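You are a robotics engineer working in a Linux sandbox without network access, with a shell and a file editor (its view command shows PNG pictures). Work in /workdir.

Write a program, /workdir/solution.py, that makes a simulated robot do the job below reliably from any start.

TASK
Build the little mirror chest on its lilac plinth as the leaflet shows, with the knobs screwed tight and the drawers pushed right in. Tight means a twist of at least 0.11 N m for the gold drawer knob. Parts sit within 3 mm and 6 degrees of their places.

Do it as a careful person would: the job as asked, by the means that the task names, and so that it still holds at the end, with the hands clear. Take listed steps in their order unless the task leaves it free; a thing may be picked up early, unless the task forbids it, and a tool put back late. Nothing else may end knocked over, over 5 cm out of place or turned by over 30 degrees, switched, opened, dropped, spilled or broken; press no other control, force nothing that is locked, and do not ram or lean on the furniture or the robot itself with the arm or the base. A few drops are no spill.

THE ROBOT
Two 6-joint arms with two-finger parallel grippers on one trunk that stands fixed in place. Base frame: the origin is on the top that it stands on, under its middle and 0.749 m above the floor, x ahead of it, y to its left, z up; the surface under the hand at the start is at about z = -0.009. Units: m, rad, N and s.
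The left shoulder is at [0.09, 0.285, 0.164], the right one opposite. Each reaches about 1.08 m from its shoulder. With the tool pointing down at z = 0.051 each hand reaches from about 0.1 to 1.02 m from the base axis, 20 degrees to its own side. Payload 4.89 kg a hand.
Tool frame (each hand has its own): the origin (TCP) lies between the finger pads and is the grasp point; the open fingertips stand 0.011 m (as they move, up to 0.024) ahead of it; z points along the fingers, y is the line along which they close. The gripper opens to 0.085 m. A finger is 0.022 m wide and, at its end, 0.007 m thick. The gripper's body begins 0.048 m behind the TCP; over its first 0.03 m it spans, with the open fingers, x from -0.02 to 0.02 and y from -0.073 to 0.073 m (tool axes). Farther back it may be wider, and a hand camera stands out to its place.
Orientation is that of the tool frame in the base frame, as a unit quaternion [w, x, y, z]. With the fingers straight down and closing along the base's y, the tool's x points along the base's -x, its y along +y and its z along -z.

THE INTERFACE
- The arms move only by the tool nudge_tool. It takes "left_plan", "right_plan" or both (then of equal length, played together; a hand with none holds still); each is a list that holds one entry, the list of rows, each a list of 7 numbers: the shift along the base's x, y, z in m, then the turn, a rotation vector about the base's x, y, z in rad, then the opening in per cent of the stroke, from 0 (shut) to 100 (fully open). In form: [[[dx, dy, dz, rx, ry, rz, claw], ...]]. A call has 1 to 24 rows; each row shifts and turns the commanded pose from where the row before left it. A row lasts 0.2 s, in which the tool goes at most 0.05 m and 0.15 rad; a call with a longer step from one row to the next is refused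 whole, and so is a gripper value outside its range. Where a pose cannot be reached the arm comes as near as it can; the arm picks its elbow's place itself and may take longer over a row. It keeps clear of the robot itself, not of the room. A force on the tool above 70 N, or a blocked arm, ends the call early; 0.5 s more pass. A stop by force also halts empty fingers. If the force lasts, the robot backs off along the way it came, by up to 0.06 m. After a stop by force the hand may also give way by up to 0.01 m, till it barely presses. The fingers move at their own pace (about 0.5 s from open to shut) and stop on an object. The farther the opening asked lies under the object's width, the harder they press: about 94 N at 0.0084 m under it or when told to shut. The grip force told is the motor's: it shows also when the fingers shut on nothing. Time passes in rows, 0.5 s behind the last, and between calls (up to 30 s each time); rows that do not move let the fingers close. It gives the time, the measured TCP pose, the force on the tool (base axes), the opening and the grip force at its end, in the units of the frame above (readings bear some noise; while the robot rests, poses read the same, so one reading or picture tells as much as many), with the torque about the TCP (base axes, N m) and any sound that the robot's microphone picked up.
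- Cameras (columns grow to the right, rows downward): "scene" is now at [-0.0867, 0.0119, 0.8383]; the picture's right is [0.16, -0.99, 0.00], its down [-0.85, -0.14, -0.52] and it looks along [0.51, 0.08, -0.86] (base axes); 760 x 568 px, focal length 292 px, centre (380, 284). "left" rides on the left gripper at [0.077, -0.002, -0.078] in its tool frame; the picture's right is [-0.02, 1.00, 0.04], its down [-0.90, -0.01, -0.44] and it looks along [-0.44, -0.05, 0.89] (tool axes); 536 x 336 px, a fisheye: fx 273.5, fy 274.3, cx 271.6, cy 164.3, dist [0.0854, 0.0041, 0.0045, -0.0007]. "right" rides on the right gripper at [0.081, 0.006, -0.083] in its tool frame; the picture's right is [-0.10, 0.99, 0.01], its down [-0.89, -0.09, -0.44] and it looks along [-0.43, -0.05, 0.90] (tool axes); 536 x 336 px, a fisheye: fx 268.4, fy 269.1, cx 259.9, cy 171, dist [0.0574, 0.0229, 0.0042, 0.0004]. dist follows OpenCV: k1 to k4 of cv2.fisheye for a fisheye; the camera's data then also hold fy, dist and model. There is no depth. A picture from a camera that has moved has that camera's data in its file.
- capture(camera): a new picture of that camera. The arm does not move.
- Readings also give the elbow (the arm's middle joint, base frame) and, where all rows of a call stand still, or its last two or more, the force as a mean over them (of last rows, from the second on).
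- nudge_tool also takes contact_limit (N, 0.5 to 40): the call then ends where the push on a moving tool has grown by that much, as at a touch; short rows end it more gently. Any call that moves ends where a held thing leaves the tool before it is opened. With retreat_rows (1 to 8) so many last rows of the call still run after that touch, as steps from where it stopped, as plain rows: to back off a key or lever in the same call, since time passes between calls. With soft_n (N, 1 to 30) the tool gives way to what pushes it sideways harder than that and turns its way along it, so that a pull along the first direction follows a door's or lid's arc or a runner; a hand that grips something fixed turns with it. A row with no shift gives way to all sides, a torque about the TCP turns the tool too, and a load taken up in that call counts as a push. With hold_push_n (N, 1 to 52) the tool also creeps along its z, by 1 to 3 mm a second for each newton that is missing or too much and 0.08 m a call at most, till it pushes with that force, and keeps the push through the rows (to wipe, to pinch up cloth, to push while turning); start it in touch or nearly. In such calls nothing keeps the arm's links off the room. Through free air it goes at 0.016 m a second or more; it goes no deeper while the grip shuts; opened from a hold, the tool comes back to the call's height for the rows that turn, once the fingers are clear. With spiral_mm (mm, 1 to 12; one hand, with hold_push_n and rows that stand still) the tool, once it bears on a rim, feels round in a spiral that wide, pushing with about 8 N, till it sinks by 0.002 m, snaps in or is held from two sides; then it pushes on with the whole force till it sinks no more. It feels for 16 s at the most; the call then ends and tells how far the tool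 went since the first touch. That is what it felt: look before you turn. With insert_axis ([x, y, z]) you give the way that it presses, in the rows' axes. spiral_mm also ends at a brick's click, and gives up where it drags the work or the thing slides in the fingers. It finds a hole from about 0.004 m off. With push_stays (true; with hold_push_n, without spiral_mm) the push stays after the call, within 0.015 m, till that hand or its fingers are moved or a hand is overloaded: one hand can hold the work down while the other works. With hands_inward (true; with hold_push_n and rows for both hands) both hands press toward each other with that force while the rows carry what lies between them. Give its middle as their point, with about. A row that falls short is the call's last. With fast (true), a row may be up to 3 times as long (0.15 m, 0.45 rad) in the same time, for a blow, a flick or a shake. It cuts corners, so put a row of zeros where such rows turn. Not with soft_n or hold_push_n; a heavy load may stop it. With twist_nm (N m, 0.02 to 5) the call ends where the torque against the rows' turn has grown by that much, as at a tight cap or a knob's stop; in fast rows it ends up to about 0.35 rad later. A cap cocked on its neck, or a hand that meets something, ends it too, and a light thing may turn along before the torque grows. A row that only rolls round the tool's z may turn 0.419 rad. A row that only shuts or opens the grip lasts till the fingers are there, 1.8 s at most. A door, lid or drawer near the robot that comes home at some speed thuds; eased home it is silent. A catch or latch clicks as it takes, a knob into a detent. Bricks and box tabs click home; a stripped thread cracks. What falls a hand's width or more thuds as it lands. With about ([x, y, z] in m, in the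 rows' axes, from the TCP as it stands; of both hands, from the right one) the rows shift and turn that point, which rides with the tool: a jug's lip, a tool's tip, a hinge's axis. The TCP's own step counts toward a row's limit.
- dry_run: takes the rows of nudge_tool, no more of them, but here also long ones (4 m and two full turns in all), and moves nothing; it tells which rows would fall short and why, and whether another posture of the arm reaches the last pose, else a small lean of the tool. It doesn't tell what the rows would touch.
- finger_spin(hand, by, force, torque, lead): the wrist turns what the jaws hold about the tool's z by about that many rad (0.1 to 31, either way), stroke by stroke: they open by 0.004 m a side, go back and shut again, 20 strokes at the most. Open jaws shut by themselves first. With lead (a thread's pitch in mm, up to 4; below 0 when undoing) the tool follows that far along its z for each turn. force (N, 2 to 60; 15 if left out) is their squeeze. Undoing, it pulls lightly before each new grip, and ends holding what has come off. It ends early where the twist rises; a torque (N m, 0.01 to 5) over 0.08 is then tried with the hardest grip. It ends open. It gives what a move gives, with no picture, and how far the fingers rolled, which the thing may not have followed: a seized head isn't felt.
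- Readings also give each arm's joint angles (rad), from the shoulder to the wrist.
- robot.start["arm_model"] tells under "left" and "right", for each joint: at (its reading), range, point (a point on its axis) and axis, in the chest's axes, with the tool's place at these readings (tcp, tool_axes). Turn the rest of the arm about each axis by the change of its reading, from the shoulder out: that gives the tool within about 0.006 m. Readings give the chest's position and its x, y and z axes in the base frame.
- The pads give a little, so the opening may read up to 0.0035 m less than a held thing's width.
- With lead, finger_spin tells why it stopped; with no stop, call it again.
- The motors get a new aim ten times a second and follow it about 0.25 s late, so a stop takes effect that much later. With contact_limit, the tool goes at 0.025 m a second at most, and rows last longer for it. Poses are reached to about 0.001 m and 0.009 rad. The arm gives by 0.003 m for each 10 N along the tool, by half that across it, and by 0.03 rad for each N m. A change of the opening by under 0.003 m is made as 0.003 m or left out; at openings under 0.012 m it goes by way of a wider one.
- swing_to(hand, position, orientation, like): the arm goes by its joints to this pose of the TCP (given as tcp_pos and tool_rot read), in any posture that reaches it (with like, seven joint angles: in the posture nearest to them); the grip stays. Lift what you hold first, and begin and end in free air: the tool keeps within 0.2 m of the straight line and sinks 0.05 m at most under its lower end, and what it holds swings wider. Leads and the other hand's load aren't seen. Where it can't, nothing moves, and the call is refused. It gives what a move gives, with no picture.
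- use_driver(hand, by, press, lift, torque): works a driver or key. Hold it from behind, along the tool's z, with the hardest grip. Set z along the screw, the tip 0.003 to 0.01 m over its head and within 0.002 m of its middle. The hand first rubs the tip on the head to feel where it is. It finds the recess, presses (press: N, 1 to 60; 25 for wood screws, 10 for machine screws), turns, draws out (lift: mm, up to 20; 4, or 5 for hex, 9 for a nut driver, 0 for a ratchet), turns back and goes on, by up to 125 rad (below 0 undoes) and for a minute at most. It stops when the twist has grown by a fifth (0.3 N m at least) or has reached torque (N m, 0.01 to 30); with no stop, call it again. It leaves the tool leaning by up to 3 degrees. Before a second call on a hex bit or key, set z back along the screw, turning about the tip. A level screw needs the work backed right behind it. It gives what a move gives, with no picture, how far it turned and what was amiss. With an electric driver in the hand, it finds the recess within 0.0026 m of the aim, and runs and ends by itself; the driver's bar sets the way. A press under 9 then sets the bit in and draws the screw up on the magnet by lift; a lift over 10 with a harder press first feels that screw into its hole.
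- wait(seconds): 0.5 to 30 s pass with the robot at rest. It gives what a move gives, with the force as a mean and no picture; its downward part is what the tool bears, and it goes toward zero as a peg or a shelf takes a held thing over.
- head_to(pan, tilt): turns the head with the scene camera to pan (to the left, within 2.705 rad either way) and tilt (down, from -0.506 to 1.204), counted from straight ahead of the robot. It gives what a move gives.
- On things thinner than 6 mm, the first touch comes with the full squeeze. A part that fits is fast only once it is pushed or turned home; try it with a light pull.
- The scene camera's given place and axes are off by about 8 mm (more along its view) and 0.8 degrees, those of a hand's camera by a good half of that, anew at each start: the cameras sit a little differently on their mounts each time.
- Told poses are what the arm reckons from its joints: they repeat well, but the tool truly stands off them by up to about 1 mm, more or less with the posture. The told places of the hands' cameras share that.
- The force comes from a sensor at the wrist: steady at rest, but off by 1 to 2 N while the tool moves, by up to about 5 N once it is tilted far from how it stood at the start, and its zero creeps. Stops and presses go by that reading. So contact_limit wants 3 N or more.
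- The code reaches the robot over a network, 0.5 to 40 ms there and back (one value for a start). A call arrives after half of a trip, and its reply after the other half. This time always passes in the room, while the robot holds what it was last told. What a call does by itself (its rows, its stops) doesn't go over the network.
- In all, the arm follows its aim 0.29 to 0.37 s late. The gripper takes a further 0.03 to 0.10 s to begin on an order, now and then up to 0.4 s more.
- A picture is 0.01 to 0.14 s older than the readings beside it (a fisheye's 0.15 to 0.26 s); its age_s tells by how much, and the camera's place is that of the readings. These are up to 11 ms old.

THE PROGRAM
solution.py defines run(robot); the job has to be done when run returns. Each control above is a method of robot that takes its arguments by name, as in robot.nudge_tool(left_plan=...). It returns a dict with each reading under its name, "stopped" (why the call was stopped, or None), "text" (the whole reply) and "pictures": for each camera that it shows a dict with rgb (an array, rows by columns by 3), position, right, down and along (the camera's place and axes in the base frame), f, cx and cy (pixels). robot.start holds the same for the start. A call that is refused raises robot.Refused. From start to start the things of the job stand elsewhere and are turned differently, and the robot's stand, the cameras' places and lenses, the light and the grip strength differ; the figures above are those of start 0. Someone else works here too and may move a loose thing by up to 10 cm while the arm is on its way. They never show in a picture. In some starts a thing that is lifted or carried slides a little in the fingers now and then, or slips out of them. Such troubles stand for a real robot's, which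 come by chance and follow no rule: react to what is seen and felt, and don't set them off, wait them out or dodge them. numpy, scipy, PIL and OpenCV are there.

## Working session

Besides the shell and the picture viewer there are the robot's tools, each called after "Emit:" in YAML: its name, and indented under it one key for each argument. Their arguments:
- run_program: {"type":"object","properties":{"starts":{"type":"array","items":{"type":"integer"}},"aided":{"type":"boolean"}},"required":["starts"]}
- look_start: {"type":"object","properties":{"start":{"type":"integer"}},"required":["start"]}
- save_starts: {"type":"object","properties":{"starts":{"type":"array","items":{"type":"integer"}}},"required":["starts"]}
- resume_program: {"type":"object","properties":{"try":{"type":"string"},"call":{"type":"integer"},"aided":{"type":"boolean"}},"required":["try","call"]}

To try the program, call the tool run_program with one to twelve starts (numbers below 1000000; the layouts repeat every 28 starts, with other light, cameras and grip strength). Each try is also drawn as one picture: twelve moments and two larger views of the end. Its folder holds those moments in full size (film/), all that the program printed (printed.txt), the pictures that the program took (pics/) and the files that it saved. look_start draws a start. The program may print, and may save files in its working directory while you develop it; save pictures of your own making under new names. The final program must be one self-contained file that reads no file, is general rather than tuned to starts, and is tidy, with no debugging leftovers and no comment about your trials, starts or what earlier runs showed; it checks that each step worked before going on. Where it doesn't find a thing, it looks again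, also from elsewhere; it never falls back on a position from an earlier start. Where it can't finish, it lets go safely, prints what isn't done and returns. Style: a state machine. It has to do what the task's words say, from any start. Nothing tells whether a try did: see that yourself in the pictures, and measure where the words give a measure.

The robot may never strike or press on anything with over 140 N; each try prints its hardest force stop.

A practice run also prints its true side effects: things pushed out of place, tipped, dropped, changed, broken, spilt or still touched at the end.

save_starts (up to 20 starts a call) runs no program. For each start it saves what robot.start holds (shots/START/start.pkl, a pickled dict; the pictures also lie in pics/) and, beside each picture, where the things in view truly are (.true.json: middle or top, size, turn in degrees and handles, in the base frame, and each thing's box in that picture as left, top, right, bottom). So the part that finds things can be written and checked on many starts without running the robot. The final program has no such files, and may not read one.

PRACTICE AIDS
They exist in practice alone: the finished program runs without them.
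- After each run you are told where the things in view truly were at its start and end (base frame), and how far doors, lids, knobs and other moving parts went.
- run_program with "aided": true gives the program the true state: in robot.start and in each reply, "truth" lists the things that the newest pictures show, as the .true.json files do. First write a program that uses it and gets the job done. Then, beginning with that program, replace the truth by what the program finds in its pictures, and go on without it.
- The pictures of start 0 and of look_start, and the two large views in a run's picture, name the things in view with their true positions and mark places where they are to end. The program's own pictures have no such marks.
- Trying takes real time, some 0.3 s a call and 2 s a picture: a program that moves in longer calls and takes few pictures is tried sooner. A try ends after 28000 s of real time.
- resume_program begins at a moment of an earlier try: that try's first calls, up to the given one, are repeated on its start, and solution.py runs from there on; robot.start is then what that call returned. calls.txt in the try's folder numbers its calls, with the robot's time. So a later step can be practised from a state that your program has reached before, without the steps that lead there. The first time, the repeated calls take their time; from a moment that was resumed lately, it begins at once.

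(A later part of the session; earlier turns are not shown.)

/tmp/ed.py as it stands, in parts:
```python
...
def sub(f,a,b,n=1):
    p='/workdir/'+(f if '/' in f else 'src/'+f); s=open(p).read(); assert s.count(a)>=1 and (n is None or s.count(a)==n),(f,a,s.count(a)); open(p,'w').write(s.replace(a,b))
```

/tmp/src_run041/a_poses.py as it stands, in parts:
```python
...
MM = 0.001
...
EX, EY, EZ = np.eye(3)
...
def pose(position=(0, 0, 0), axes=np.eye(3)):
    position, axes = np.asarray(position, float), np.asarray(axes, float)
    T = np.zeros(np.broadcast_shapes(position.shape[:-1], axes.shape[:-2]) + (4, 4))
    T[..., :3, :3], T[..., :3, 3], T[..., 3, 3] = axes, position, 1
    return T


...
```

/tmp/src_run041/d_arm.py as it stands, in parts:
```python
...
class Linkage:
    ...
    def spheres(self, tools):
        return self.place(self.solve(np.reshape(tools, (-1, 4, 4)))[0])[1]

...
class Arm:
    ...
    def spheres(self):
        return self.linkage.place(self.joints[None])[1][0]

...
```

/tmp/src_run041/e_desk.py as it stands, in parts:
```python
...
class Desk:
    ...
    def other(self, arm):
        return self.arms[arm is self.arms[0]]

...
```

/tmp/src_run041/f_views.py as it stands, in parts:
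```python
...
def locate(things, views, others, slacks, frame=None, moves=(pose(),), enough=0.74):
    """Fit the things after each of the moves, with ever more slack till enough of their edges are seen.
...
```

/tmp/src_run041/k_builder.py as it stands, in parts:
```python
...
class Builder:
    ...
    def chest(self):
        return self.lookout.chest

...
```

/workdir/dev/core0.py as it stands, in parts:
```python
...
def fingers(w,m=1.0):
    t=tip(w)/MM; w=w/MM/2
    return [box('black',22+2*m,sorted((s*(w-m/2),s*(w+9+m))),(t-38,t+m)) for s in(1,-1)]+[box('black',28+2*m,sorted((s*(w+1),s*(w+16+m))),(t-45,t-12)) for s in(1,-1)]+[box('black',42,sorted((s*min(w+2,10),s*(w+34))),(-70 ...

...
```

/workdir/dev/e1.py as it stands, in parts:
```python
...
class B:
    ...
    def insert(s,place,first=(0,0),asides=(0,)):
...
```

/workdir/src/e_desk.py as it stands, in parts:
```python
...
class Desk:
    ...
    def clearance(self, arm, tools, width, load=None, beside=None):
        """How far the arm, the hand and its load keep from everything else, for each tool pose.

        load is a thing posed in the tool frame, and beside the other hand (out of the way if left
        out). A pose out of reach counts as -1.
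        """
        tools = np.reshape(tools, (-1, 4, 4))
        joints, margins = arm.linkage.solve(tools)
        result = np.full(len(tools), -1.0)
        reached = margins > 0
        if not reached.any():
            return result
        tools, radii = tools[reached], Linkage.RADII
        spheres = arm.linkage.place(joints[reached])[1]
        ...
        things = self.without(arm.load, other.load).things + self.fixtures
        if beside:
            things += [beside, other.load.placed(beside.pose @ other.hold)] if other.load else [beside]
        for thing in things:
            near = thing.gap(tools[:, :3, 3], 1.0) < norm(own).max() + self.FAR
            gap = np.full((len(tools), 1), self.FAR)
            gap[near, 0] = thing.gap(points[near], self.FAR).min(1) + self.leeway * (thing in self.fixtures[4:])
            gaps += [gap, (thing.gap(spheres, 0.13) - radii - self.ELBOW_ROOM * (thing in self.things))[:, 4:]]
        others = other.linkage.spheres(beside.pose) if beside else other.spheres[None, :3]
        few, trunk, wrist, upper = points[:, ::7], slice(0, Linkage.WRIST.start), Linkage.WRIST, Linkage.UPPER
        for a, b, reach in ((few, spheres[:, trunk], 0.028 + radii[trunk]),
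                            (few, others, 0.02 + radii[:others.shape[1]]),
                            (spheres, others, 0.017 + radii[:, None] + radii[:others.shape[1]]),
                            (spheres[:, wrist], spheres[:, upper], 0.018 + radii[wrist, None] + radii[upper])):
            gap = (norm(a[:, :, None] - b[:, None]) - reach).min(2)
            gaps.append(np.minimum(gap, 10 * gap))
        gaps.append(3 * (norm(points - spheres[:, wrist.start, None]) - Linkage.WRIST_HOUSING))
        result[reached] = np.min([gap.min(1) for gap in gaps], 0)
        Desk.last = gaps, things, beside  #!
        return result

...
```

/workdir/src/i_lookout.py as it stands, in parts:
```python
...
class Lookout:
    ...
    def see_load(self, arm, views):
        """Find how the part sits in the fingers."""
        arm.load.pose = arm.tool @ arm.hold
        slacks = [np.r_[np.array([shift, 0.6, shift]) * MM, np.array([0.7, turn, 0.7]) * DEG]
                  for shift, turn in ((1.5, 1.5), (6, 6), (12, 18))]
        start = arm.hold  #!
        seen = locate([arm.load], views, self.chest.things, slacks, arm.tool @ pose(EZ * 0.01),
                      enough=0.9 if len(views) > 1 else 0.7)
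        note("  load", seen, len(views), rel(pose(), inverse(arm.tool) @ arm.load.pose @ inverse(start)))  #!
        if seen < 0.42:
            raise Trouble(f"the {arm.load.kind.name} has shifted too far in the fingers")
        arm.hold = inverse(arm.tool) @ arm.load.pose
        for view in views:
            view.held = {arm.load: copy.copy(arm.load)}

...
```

```bash
cd /workdir; cat > /tmp/e.py <<'E'
import sys; sys.path.insert(0,'dev')
from ed import sub
sub('i_lookout','''        """Find how the part sits in the fingers."""
''','''        """Find how the part sits in the fingers. It takes two views to tell that it has slid far down."""
''')
sub('i_lookout','''        start = arm.hold  #!
        seen = locate([arm.load], views, self.chest.things, slacks, arm.tool @ pose(EZ * 0.01),
                      enough=0.9 if len(views) > 1 else 0.7)
''','''        moves, enough = ([pose(), pose(-EZ * 18 * MM)], 0.9) if len(views) > 1 else ([pose()], 0.7)
        start = arm.hold  #!
        seen = locate([arm.load], views, self.chest.things, slacks, arm.tool @ pose(EZ * 0.01), moves, enough)
''')
sub('e_desk','''        out). A pose out of reach counts as -1.
''','''        out), to which a snagged arm gives a wider berth. A pose out of reach counts as -1.
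''')
sub('e_desk','''        others = other.linkage.spheres(beside.pose) if beside else other.spheres[None, :3]
''','''        others = other.linkage.spheres(beside.pose) if beside else other.spheres[None, :3]
        berth = radii[:others.shape[1]] + (0.01 if beside and arm.snagged else 0)
''')
sub('e_desk','''                            (few, others, 0.02 + radii[:others.shape[1]]),
                            (spheres, others, 0.017 + radii[:, None] + radii[:others.shape[1]]),
''','''                            (few, others, 0.02 + berth),
                            (spheres, others, 0.017 + radii[:, None] + berth),
''')
E
cat dev/ed.py; python3 /tmp/e.py; python3 dev/build.py dev 041_start53 356; cat src/b_shapes.py src/c_parts.py
```

```text
import re
def sub(f,a,b,n=1):
    p='/workdir/'+(f if '/' in f else 'src/'+f); s=open(p).read(); assert s.count(a)>=1 and (n is None or s.count(a)==n),(f,a,s.count(a)); open(p,'w').write(s.replace(a,b))
resume (356, 'DELIVER')


# ------------------------------------------------------------------ shapes

Solid = namedtuple("Solid", "colour low high round")


def box(colour, x, y, z):
    """A block in mm; each extent is a (from, to) pair or a centred length."""
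    low, high = np.array([(-e / 2, e / 2) if np.isscalar(e) else sorted(e) for e in (x, y, z)]).T
    return Solid(colour, low * MM, high * MM, False)


def disc(colour, diameter, z):
    return box(colour, diameter, diameter, z)._replace(round=True)


class Shape:
    """Blocks and upright cylinders, less those of the colour "hole", with points on their
    edges and faces. The clarity is less than one if it mirrors its background, which hides edges."""

    def __init__(self, solids, spacing=3 * MM, rounding=0.0, clarity=1.0):
        self.solids, self.rounding, self.clarity = solids, rounding, clarity
        self.colours = np.array([solid.colour for solid in solids])
        self.middles = np.array([(solid.low + solid.high) / 2 for solid in solids])
        self.halves = np.array([(solid.high - solid.low) / 2 for solid in solids])
        self.round = np.array([solid.round for solid in solids])
        self.full = self.colours != "hole"
        self.low = (self.middles - self.halves)[self.full].min(0)
        self.high = (self.middles + self.halves)[self.full].max(0)
        self.middle, self.radius = (self.low + self.high) / 2, norm(self.high - self.low) / 2
        if spacing:
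            self.sample_edges(spacing)
            self.sample_faces(1.5 * spacing)
            self.corners = (self.middles[:, None] + self.halves[:, None] * CORNERS)[~self.round].reshape(-1, 3)
            self.cover = np.vstack([self.corners, self.edge_points[::3]])

    def gaps(self, points):
        """The signed distance from each point to each solid."""
        q = np.abs(points[..., None, :] - self.middles)
        if self.round.any():
            q[..., 0] = np.where(self.round, np.hypot(q[..., 0], q[..., 1]), q[..., 0])
            q[..., 1] *= ~self.round
        q -= self.halves
        return norm(np.maximum(q, 0)) + np.minimum(q.max(-1), 0)

    def contains(self, points):
        inside = self.gaps(points) < 0
        return inside[..., self.full].any(-1) & ~inside[..., ~self.full].any(-1)

    def blocks(self, eye, points):
        """Whether the shape lies between the eye and each point."""
        halves = self.halves[self.full]
        start = (eye - self.middles[self.full]) / halves
        ray = (points - eye)[:, None] / halves
        ray[np.abs(ray) < 1e-9] = 1e-9
        near = ((-np.sign(ray) - start) / ray).max(2)
        far = ((np.sign(ray) - start) / ray).min(2)
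        if self.round.any():
            a, b = dot(ray[..., :2], ray[..., :2]), dot(ray[..., :2], start[:, :2])
            square = b * b - a * (dot(start[:, :2], start[:, :2]) - 1)
            root = np.where(self.round[self.full], np.sign(square) * np.abs(square) ** 0.5, np.inf)
            near, far = np.maximum(near, (-b - root) / a), np.minimum(far, (-b + root) / a)
        return ((near < far) & (far > 0) & (near < 1)).any(1)

    def sample_edges(self, spacing):
        """Points on the outer edges, with each edge's direction and its two faces' normals."""
        samples = []
        for middle, half, is_round in zip(self.middles, self.halves, self.round):
            if is_round:
                rays = heading(np.linspace(0, 2 * np.pi, 8 + int(6 * half[0] / spacing))[1:])
                samples += [(middle + half * (ray + end * EZ), ray, EZ)
                            for ray in rays for end in (-1, 1)]
                continue
            for k, (i, j) in itertools.product(range(3), itertools.product((-1, 1), repeat=2)):
                along, u, v = np.roll(np.eye(3), -k, 0)
                count = max(1, round(2 * half[k] / spacing))
                samples += [(middle + half * (share * along + i * u + j * v), u, v)
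                            for share in (np.arange(count) + 0.5) * 2 / count - 1]
        points, u, v = np.moveaxis(np.array(samples), 1, 0)
        around = np.stack([u + v, u - v, -u - v, v - u], 1)
        filled = self.contains(points[:, None] + around * 0.05 * MM)
        keep = (filled.sum(1) == 1) & (self.colour_at(points) != "pink")
        out = -(around * filled[..., None]).sum(1)
        self.edge_points, self.edge_ways = points[keep], np.cross(u, v)[keep]
        self.edge_faces = np.stack([w * dot(w, out)[:, None] for w in (u, v)], 1)[keep]

    def sample_faces(self, spacing):
        """Points just off the outer faces, with their colours."""
        faces = []
        for middle, half, is_round in zip(self.middles, self.halves, self.round):
            counts = np.ceil(2 * half / spacing).astype(int)
            for k, end in itertools.product(range(3), (-1, 1)):
                shares = [(np.arange(n) + 0.5) * 2 / n - 1 for n in counts]
                shares[k] = [end]
                grid = np.array(list(itertools.product(*shares)))
                out = np.tile(end * np.eye(3)[k], (len(grid), 1))
                if is_round:
                    grid[:, :2] = unit(grid[:, :2]) * np.abs(grid[:, :2]).max(1, keepdims=True)
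                    out = out if k == 2 else unit(grid * [1, 1, 0])
                points, lift = middle + half * grid, out * 0.05 * MM
                faces.append((points + lift)[self.contains(points - lift) & ~self.contains(points + lift)])
        self.face_points = np.vstack(faces)
        self.face_colours = self.colour_at(self.face_points)

    def colour_at(self, points):
        return self.colours[self.full][self.gaps(points)[:, self.full].argmin(1)]

    def outline(self, eye):
        """The edges and the cylinders' contours as seen from the eye: points where they appear,
        points just off the surface there, their directions, and the way out across a silhouette."""
        views = dot(self.edge_faces, (eye - self.edge_points)[:, None])
        crease = (views > 0).all(1, keepdims=True)
        shares = unit(np.where(crease, 1, np.abs(views[:, ::-1])))
        out = self.edge_faces.sum(1)
        parts = [(self.edge_points + self.rounding * ((shares - 1)[..., None] * self.edge_faces).sum(1),
                  self.edge_points + out * 0.02 * MM, self.edge_ways, out * ~crease)]
        for middle, half in zip(self.middles[self.round], self.halves[self.round]):
            x, y = (eye - middle)[:2]
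            swing = np.arccos(min(1, half[0] / np.hypot(x, y)))
            out = heading(np.arctan2(y, x) + np.repeat([-swing, swing], 4))
            points = middle + half * (out + np.tile([-0.6, -0.2, 0.2, 0.6], 2)[:, None] * EZ)
            parts.append((points, points + out * 0.02 * MM, np.tile(EZ, (8, 1)), out))
        return map(np.vstack, zip(*parts))


class Thing:
    """A shape at some pose and scale."""

    def __init__(self, shape, where, scale=1.0):
        self.shape, self.pose, self.scale = shape, where, scale

    def at(self, x=0, y=0, z=0):
        """The thing's frame, shifted by mm of its drawing."""
        return self.pose @ pose(np.array([x, y, z]) * MM * self.scale)

    def placed(self, where):
        """A copy of the thing at another pose."""
        other = copy.copy(self)
        other.pose = where
        return other

    def to_world(self, points):
        return apply(self.pose, points * self.scale)

    def to_own(self, points):
        return (points - self.pose[:3, 3]) @ self.pose[:3, :3] / self.scale

    @property
    def middle(self):
        return self.to_world(self.shape.middle)

    def gap(self, points, far):
        """The distance from each point to the thing, or far if it is more than that."""
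        own = self.to_own(points)
        margin = far / self.scale
        near = ((own > self.shape.low - margin) & (own < self.shape.high + margin)).all(-1)
        gap = np.full(near.shape, far)
        if near.any():
            gap[near] = self.shape.gaps(own[near])[:, self.shape.full].min(1) * self.scale
        return np.minimum(gap, far)

    def hides(self, eye, points):
        hidden = norm(np.cross(unit(points - eye), self.middle - eye)) < self.shape.radius * self.scale
        if hidden.any():
            hidden[hidden] = self.shape.blocks(self.to_own(eye), self.to_own(points[hidden]))
        return hidden


def move_all(things, move):
    for thing in things:
        thing.pose = move @ thing.pose


def fingertip(width):
    """How far the fingertips stand ahead of the TCP at that opening."""
    return np.sqrt(0.0575 ** 2 - (width / 2 - 0.0057) ** 2) - 0.033


def finger_solids(width):
    """Both fingers with their links, in the tool frame."""
    y, z = width / 2 / MM, fingertip(width) / MM
    blocks = [(22, y, y + 8, z - 38, z), (22, y + 6, y + 14, z - 38, z - 15),
              (28, y + 2, y + 22, z - 45, z - 28), (40, y + 1, y + 15, z - 58, z - 38),
              (28, y + 15, y + 32, z - 58, z - 39), (40, 0, y + 8, -75, z - 56),
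              (24, y + 18, y / 2 + 52, z - 72, z - 54), (24, 30, y / 4 + 62, -94, z - 70)]
    return [box("black", wide, (side * inner, side * outer), (back, front))
            for wide, inner, outer, back, front in blocks for side in (1, -1)]


HAND_BODY = [disc("black", 80, (-150, -66)), box("black", (36, 96), 36, (-108, -66)),
             box("black", (-62, -36), 36, (-108, -78))]


@functools.lru_cache(maxsize=None)
def hand_model(width_mm):
    """The hand's shape at that opening and points that cover it."""
    shape = Shape(finger_solids(width_mm * MM) + HAND_BODY, 5 * MM)
    points = np.vstack([shape.corners, shape.edge_points, shape.face_points])
    cell = np.where(points[:, 2:] > -0.015, 4.5 * MM, 13 * MM)
    return shape, points[np.unique(np.round(points / cell) * cell, axis=0, return_index=True)[1]]


def hand_points(width, load=None):
    """Points that cover the hand and its load (a thing posed in the tool frame)."""
    points = hand_model(round(width / MM))[1]
    return np.vstack([points, load.to_world(load.shape.cover)]) if load else points


def hand_at(tool, width):
    return Thing(hand_model(round(width / MM))[0], tool)


# ------------------------------------------------------------------ the kit, in mm at scale 1

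WALL_XS, BAY_XS, POST_XS = (-94.5, -31.5, 31.5, 94.5), (-63, 0, 63), (-56, 56)


def slots(z):
    return [box("hole", 197, (33.5, 41.5), z)] + [box("hole", (x - 4, x + 4), (-40.5, 30.5), z) for x in WALL_XS]


PLINTH = Shape([box("lilac", 209.7, 93.7, (3.2, 16)), *slots((9, 16))])
LONG_WALL = Shape([box("white", 196, 7, (0, 57))], rounding=1.3 * MM)
SHORT_WALL = Shape([box("white", 7, 70, (0, 57))], 2 * MM, 1.3 * MM)
TOP = Shape([box("lilac", 209.7, 93.8, (0, 8)), box("lilac", 143.8, (8.1, 31.9), (8, 26)), *slots((0, 4))]
            + [box("hole", (x - 5.45, x + 5.45), (14.55, 25.45), (13, 26)) for x in POST_XS])
DRAWER = Shape([box("wood", 53, (-22, 19), (0, 71)), box("white", 54, 44, (66, 72)),
                disc("steel", 5, (72, 80)), box("hole", 47, (-19, 19), (3, 66))], 2 * MM, 0.4 * MM)
KNOB = Shape([disc("gold", 20.3, (7, 17.8)), disc("gold", 14.7, (0, 7))], 1.5 * MM, 1.5 * MM, 0.75)
POST = Shape([box("white", 16, 16, (12, 84)), box("hole", (2, 8), 6.2, (12, 84)),
              box("wood", (-6, 1), 7, (84, 91)), box("wood", 10, 10, (0, 12))], 2 * MM, 0.5 * MM)
PANE = Shape([box("mirror", 107, 5, (0, 71))], rounding=0.6 * MM, clarity=0.9)
RAIL = Shape([box("lilac", 140, 18, (0, 16)), box("pink", 30, 8, (16, 41.6))], rounding=0.5 * MM)
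OPEN_SIDES = {POST: EX, DRAWER: EY}

Kind = namedtuple("Kind", "name shape twins grips tips depth short", defaults=[0.0])
Kind.__doc__ = """A sort of part.

twins: the turns after which it is the same; tips: its points that enter the seat first;
depth: how far they go in; short: how far before its place the hand has to let go.
"""
Grip = namedtuple("Grip", "site width depth tilt cost")
TILTS = (0, 15, -15, 30, -30, 45, -45)


def grips(site, closing, width, depth, tilts=TILTS, flips=(1, -1), pointing=-EZ, cost=0.0):
    """Ways to pinch a part at a site, with the fingers reaching that deep past it (all in mm).

    The fingers point as given, turned about the closing line by each of the tilts (degrees).
    """
    return [Grip(facing(np.array(site) * MM, flip * closing, turned(closing * tilt * DEG)[:3, :3] @ pointing),
                 width * MM, depth * MM, tilt * DEG, cost + abs(tilt - tilts[0]) / 15)
            for tilt in tilts for flip in flips]


def twins(shape, *axes, steps=2):
    return [pose()] + [turned(axis * 2 * np.pi * k / steps, shape.middle) for axis in axes for k in range(1, steps)]


def tips(xs, ys):
    return np.array(list(itertools.product(xs, ys, [0]))) * MM


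KINDS = {kind.name: kind for kind in (
    Kind("top", TOP, twins(TOP), grips((0, 20, 26), EY, 24, 15, TILTS[:5]),
         np.vstack([tips(WALL_XS, (-40, 30)), tips((-98, 98), [37.5])]), 4 * MM),
    Kind("long wall", LONG_WALL, twins(LONG_WALL, EX, EY, EZ), grips((0, 0, 57), EY, 7, 28),
         tips((-98, 98), [0]), 7 * MM),
    Kind("short wall", SHORT_WALL, twins(SHORT_WALL, EX, EY, EZ), grips((0, 0, 57), EX, 7, 28),
         tips([0], (-35, 35)), 7 * MM),
    Kind("drawer", DRAWER, twins(DRAWER),
         grips((0, 0, 69), -EX, 54, 16, (45, 35, 55, 25, 65)) + grips((0, 0, 69), EX, 54, 16, TILTS[:3])
         + grips((0, 0, 69), EY, 44, 12, TILTS[:3]),
         tips((-26.5, 26.5), [0]), 74 * MM, 28 * MM),
    Kind("pane", PANE, twins(PANE, EX, EY, EZ), grips((0, 0, 71), EY, 5, 28),
         tips((-53.5, 53.5), [0]), 72 * MM),
    Kind("rail", RAIL, twins(RAIL, EZ), grips((0, 0, 16), EY, 18, 13, TILTS[:5]),
         tips((-58.5, 58.5), [0]), 7 * MM),
    Kind("post", POST, twins(POST), grips((0, 0, 84), EY, 16, 28) + grips((0, 0, 84), EX, 16, 28),
         tips((-5, 5), (-5, 5)), 12 * MM),
    Kind("knob", KNOB, twins(KNOB, EZ, steps=12),
         grips((0, 0, 18), EX, 21, 15.3, (55, 45), [1]) + grips((0, 0, 18), EX, 21, 15, [0], [1]),
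         tips([0], [0]), 8 * MM, 5 * MM))}
DRAWER_PUSHES = grips((0, -14, 72), -EX, 31, 0, (45, 35, 55))
KNOB_TURNING = (grips((0, 0, 11.3), EX, 21, 8.6, [45], cost=3) + grips((0, 10, 13), EX, 21, 18, TILTS[:3], pointing=-EY, cost=4)
                + grips((0, 0, 2.5), EX, 21, 13.8, (45, 35, 0), pointing=EZ, cost=3))
SPARE_GRIPS = {TOP: [grip for x in (-40, 40) for grip in grips((x, 20, 26), EY, 24, 15, TILTS[:5], cost=3)],
               RAIL: grips((0, 0, 41), EY, 8, 19, TILTS[:3], cost=4)}
QUARTER_TURNS = pose(axes=Rotation.create_group("O").as_matrix())


class Part(Thing):
    """A part of the kit. One with an open side counts as examined once that side has been looked for."""

    def __init__(self, kind, where, scale):
        super().__init__(kind.shape, where, scale)
        self.kind, self.examined = kind, kind.shape not in OPEN_SIDES

    @property
    def twins(self):
        return np.array([scaled(twin, self.scale) for twin in self.kind.twins])

    @property
    def look_alikes(self):
        """The moves that leave the part's main block about as it is, less those that are like another."""
        if self.shape is KNOB:
            lying = np.array(spins((0, 0, 0), 12)) @ turned(EX * 74 * DEG)
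            return [pose(), *pose(self.middle) @ [pose(), turned(EX * np.pi), *lying] @ inverse(self.at(0, 0, 9))]
        half, turns = self.shape.halves[0], [pose()]
        for turn in QUARTER_TURNS:
            if (np.abs(turn[:3, :3] @ half) < 1.35 * half).all() and all(apart(turn, other @ self.twins)[1].min() > 0.1 for other in turns):
                turns.append(turn)
        centre = self.at(*self.shape.middles[0] / MM)
        return centre @ turns @ inverse(centre)

    @property
    def upright(self):
        return (self.pose @ self.twins)[:, 2, 2].max() > np.cos(5 * DEG)

    @property
    def ups(self):
        """The part's own directions that may point up, less those that are like another."""
        ups = []
        for up in (EZ, EX, EY, -EX, -EY, -EZ):
            if all((self.twins[:, :3, :3] @ up @ other).max() < 0.9 for other in ups):
                ups.append(up)
        return ups

    @property
    def rests(self):
        """The poses in which the part can lie at height zero, the upright one first."""
        turns = [inverse(facing((0, 0, 0), np.roll(up, -1), up)) for up in self.ups]
        return [pose(-EZ * apply(turn, self.shape.cover)[:, 2].min() * self.scale) @ turn for turn in turns]

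    @property
    def releases(self):
        """The poses in which the part can be let go: its rests, but the fingertips stand out below a knob's side."""
        return [pose(EZ * 6 * MM * (self.shape is KNOB and abs(rest[2, 2]) < 0.5)) @ rest for rest in self.rests]

    @property
    def all_grips(self):
        """The grips with which the part can be fitted, and dearer ones on its main block from every side."""
        if self.shape is KNOB:
            return self.kind.grips + KNOB_TURNING
        middle, half = self.shape.middles[0] / MM, self.shape.halves[0] / MM
        found = self.kind.grips + SPARE_GRIPS.get(self.shape, [])
        for up, closing in itertools.product(self.ups, np.eye(3)):
            height, width = 2 * half @ np.abs(up), 2 * half @ closing
            if not up @ closing and width < 75:
                for aside, depth in itertools.product((0, -0.6, 0.6), {min(height - 1.3, most) for most in (13, 24)}):
                    site = middle + half * (up + aside * np.cross(up, closing))
                    found += grips(site, closing, width, depth, (0, 30, -30, 45, -45, 58, -58), pointing=-up,
                                   cost=3 + abs(aside) * norm(half) / 25)
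        return found

    def can_rest(self, rest, grip):
        """Whether the hand points down and clears the desk when it holds the part so in that pose."""
        tools = rest @ self.twins @ self.tool_for(grip)
        tools = tools[tools[:, 2, 2] < -0.3]
        return (apply(tools, hand_points(grip.width * self.scale))[..., 2].min(1) > MM).any()

    def tool_for(self, grip):
        """The tool's pose in the part's frame."""
        reach = (grip.depth * self.scale - 11 * MM * abs(np.sin(grip.tilt))) / np.cos(grip.tilt)
        return scaled(grip.site, self.scale) @ pose(EZ * (reach - fingertip(grip.width * self.scale)))


def rack_shape(length, width, parts):
    """A board with a slot for the foot of each part."""
    feet = [(x, y, *KINDS[name].shape.solids[-1].high[:2] / MM + 0.7) for name, x, y in parts]
    return Shape([box("wood", length, width, (0, 14))]
                 + [box("hole", (x - dx, x + dx), (y - dy, y + dy), (5, 14)) for x, y, dx, dy in feet])


RACKS = {rack_shape(*size, parts): parts for *size, parts in (
    (230, 150, [("long wall", 0, -54.7)] + [("short wall", x, 27.2) for x in (-84, -28, 28, 84)]),
    (250, 50, [("pane", 0, 0), ("post", -100, 0), ("post", 100, 0)]))}


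def full_rack(shape, scale):
    """A rack, followed by the parts that come in it."""
    rack = Thing(shape, pose(), scale)
    return [rack] + [Part(KINDS[name], rack.at(x, y, 5), scale) for name, x, y in RACKS[shape]]


NOT_TIGHT = "is not tight"


class Place:
    """Where a part belongs, in the plinth's frame. It goes in against its own z axis.

    A knob's place has that of its drawer as its host.
    """

    def __init__(self, kind, position, y=EY, z=EZ):
        self.kind, self.pose = KINDS[kind], facing(np.array(position) * MM, y, z)
        self.part, self.host, self.fault, self.tries = None, None, None, 0


class Chest:
    """The plinth and the places on it, in the order of the leaflet."""

    def __init__(self, plinth):
        self.plinth = plinth
        self.places = [Place("long wall", (0, 37.5, 9)),
                       *(Place("short wall", (x, -5, 9)) for x in WALL_XS),
                       Place("top", (0, 0, 62)),
                       *(Place("drawer", (x, 34, 38), EZ, -EY) for x in BAY_XS),
                       *(Place("knob", (x, -38, 38), EZ, -EY) for x in BAY_XS),
                       *(Place("post", (x, 20, 76), -np.sign(x) * EY) for x in POST_XS),
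                       Place("pane", (0, 20, 88)),
                       Place("rail", (0, 20, 160))]
        for knob, drawer in zip(self.named("knob"), self.named("drawer")):
            knob.host = drawer

    @property
    def scale(self):
        return self.plinth.scale

    @property
    def things(self):
        return [self.plinth] + [place.part for place in self.places if place.part]

    @property
    def open(self):
        return [place for place in self.places if not place.part]

    def named(self, name):
        return [place for place in self.places if place.kind.name == name]

    def goal(self, place):
        return self.plinth.pose @ scaled(place.pose, self.scale)

    def standing_out(self, place):
        return (inverse(self.goal(place)) @ place.part.pose)[2, 3]

    def model(self, place):
        """A part as it is to sit in its place."""
        return Part(place.kind, self.goal(place), self.scale)

    def mouths(self, place):
        """The points where a part's tips enter, and the things that these lie on."""
        points = apply(scaled(place.pose, self.scale), (place.kind.tips + EZ * place.kind.depth) * self.scale)
        frames = [pose()] + [scaled(other.pose, self.scale) for other in self.places if other.part]
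        things = self.things
        nearest = np.argmin([thing.gap(apply(self.plinth.pose, points), 1.0) for thing in things], 0)
        return (np.array([apply(things[k].pose @ inverse(frames[k]), point) for k, point in zip(nearest, points)]),
                [things[k] for k in set(nearest)])Traceback (most recent call last):
  File "/tmp/e.py", line 3, in <module>
    sub('i_lookout','''        """Find how the part sits in the fingers."""
    ~~~^^^^^^^^^^^^^^^^^^^^^^^^^^^^^^^^^^^^^^^^^^^^^^^^^^^^^^^^^^^^^^^^^^^^
    ''','''        """Find how the part sits in the fingers. It takes two views to tell that it has slid far down."""
    ^^^^^^^^^^^^^^^^^^^^^^^^^^^^^^^^^^^^^^^^^^^^^^^^^^^^^^^^^^^^^^^^^^^^^^^^^^^^^^^^^^^^^^^^^^^^^^^^^^^^^^^^^^^^^^^^^
    ''')
    ^^^^
  File "/workdir/dev/ed.py", line 3, in sub
    p='/workdir/'+(f if '/' in f else 'src/'+f); s=open(p).read(); assert s.count(a)>=1 and (n is None or s.count(a)==n),(f,a,s.count(a)); open(p,'w').write(s.replace(a,b))
                                                   ~~~~^^^
FileNotFoundError: [Errno 2] No such file or directory: '/workdir/src/i_lookout'
```

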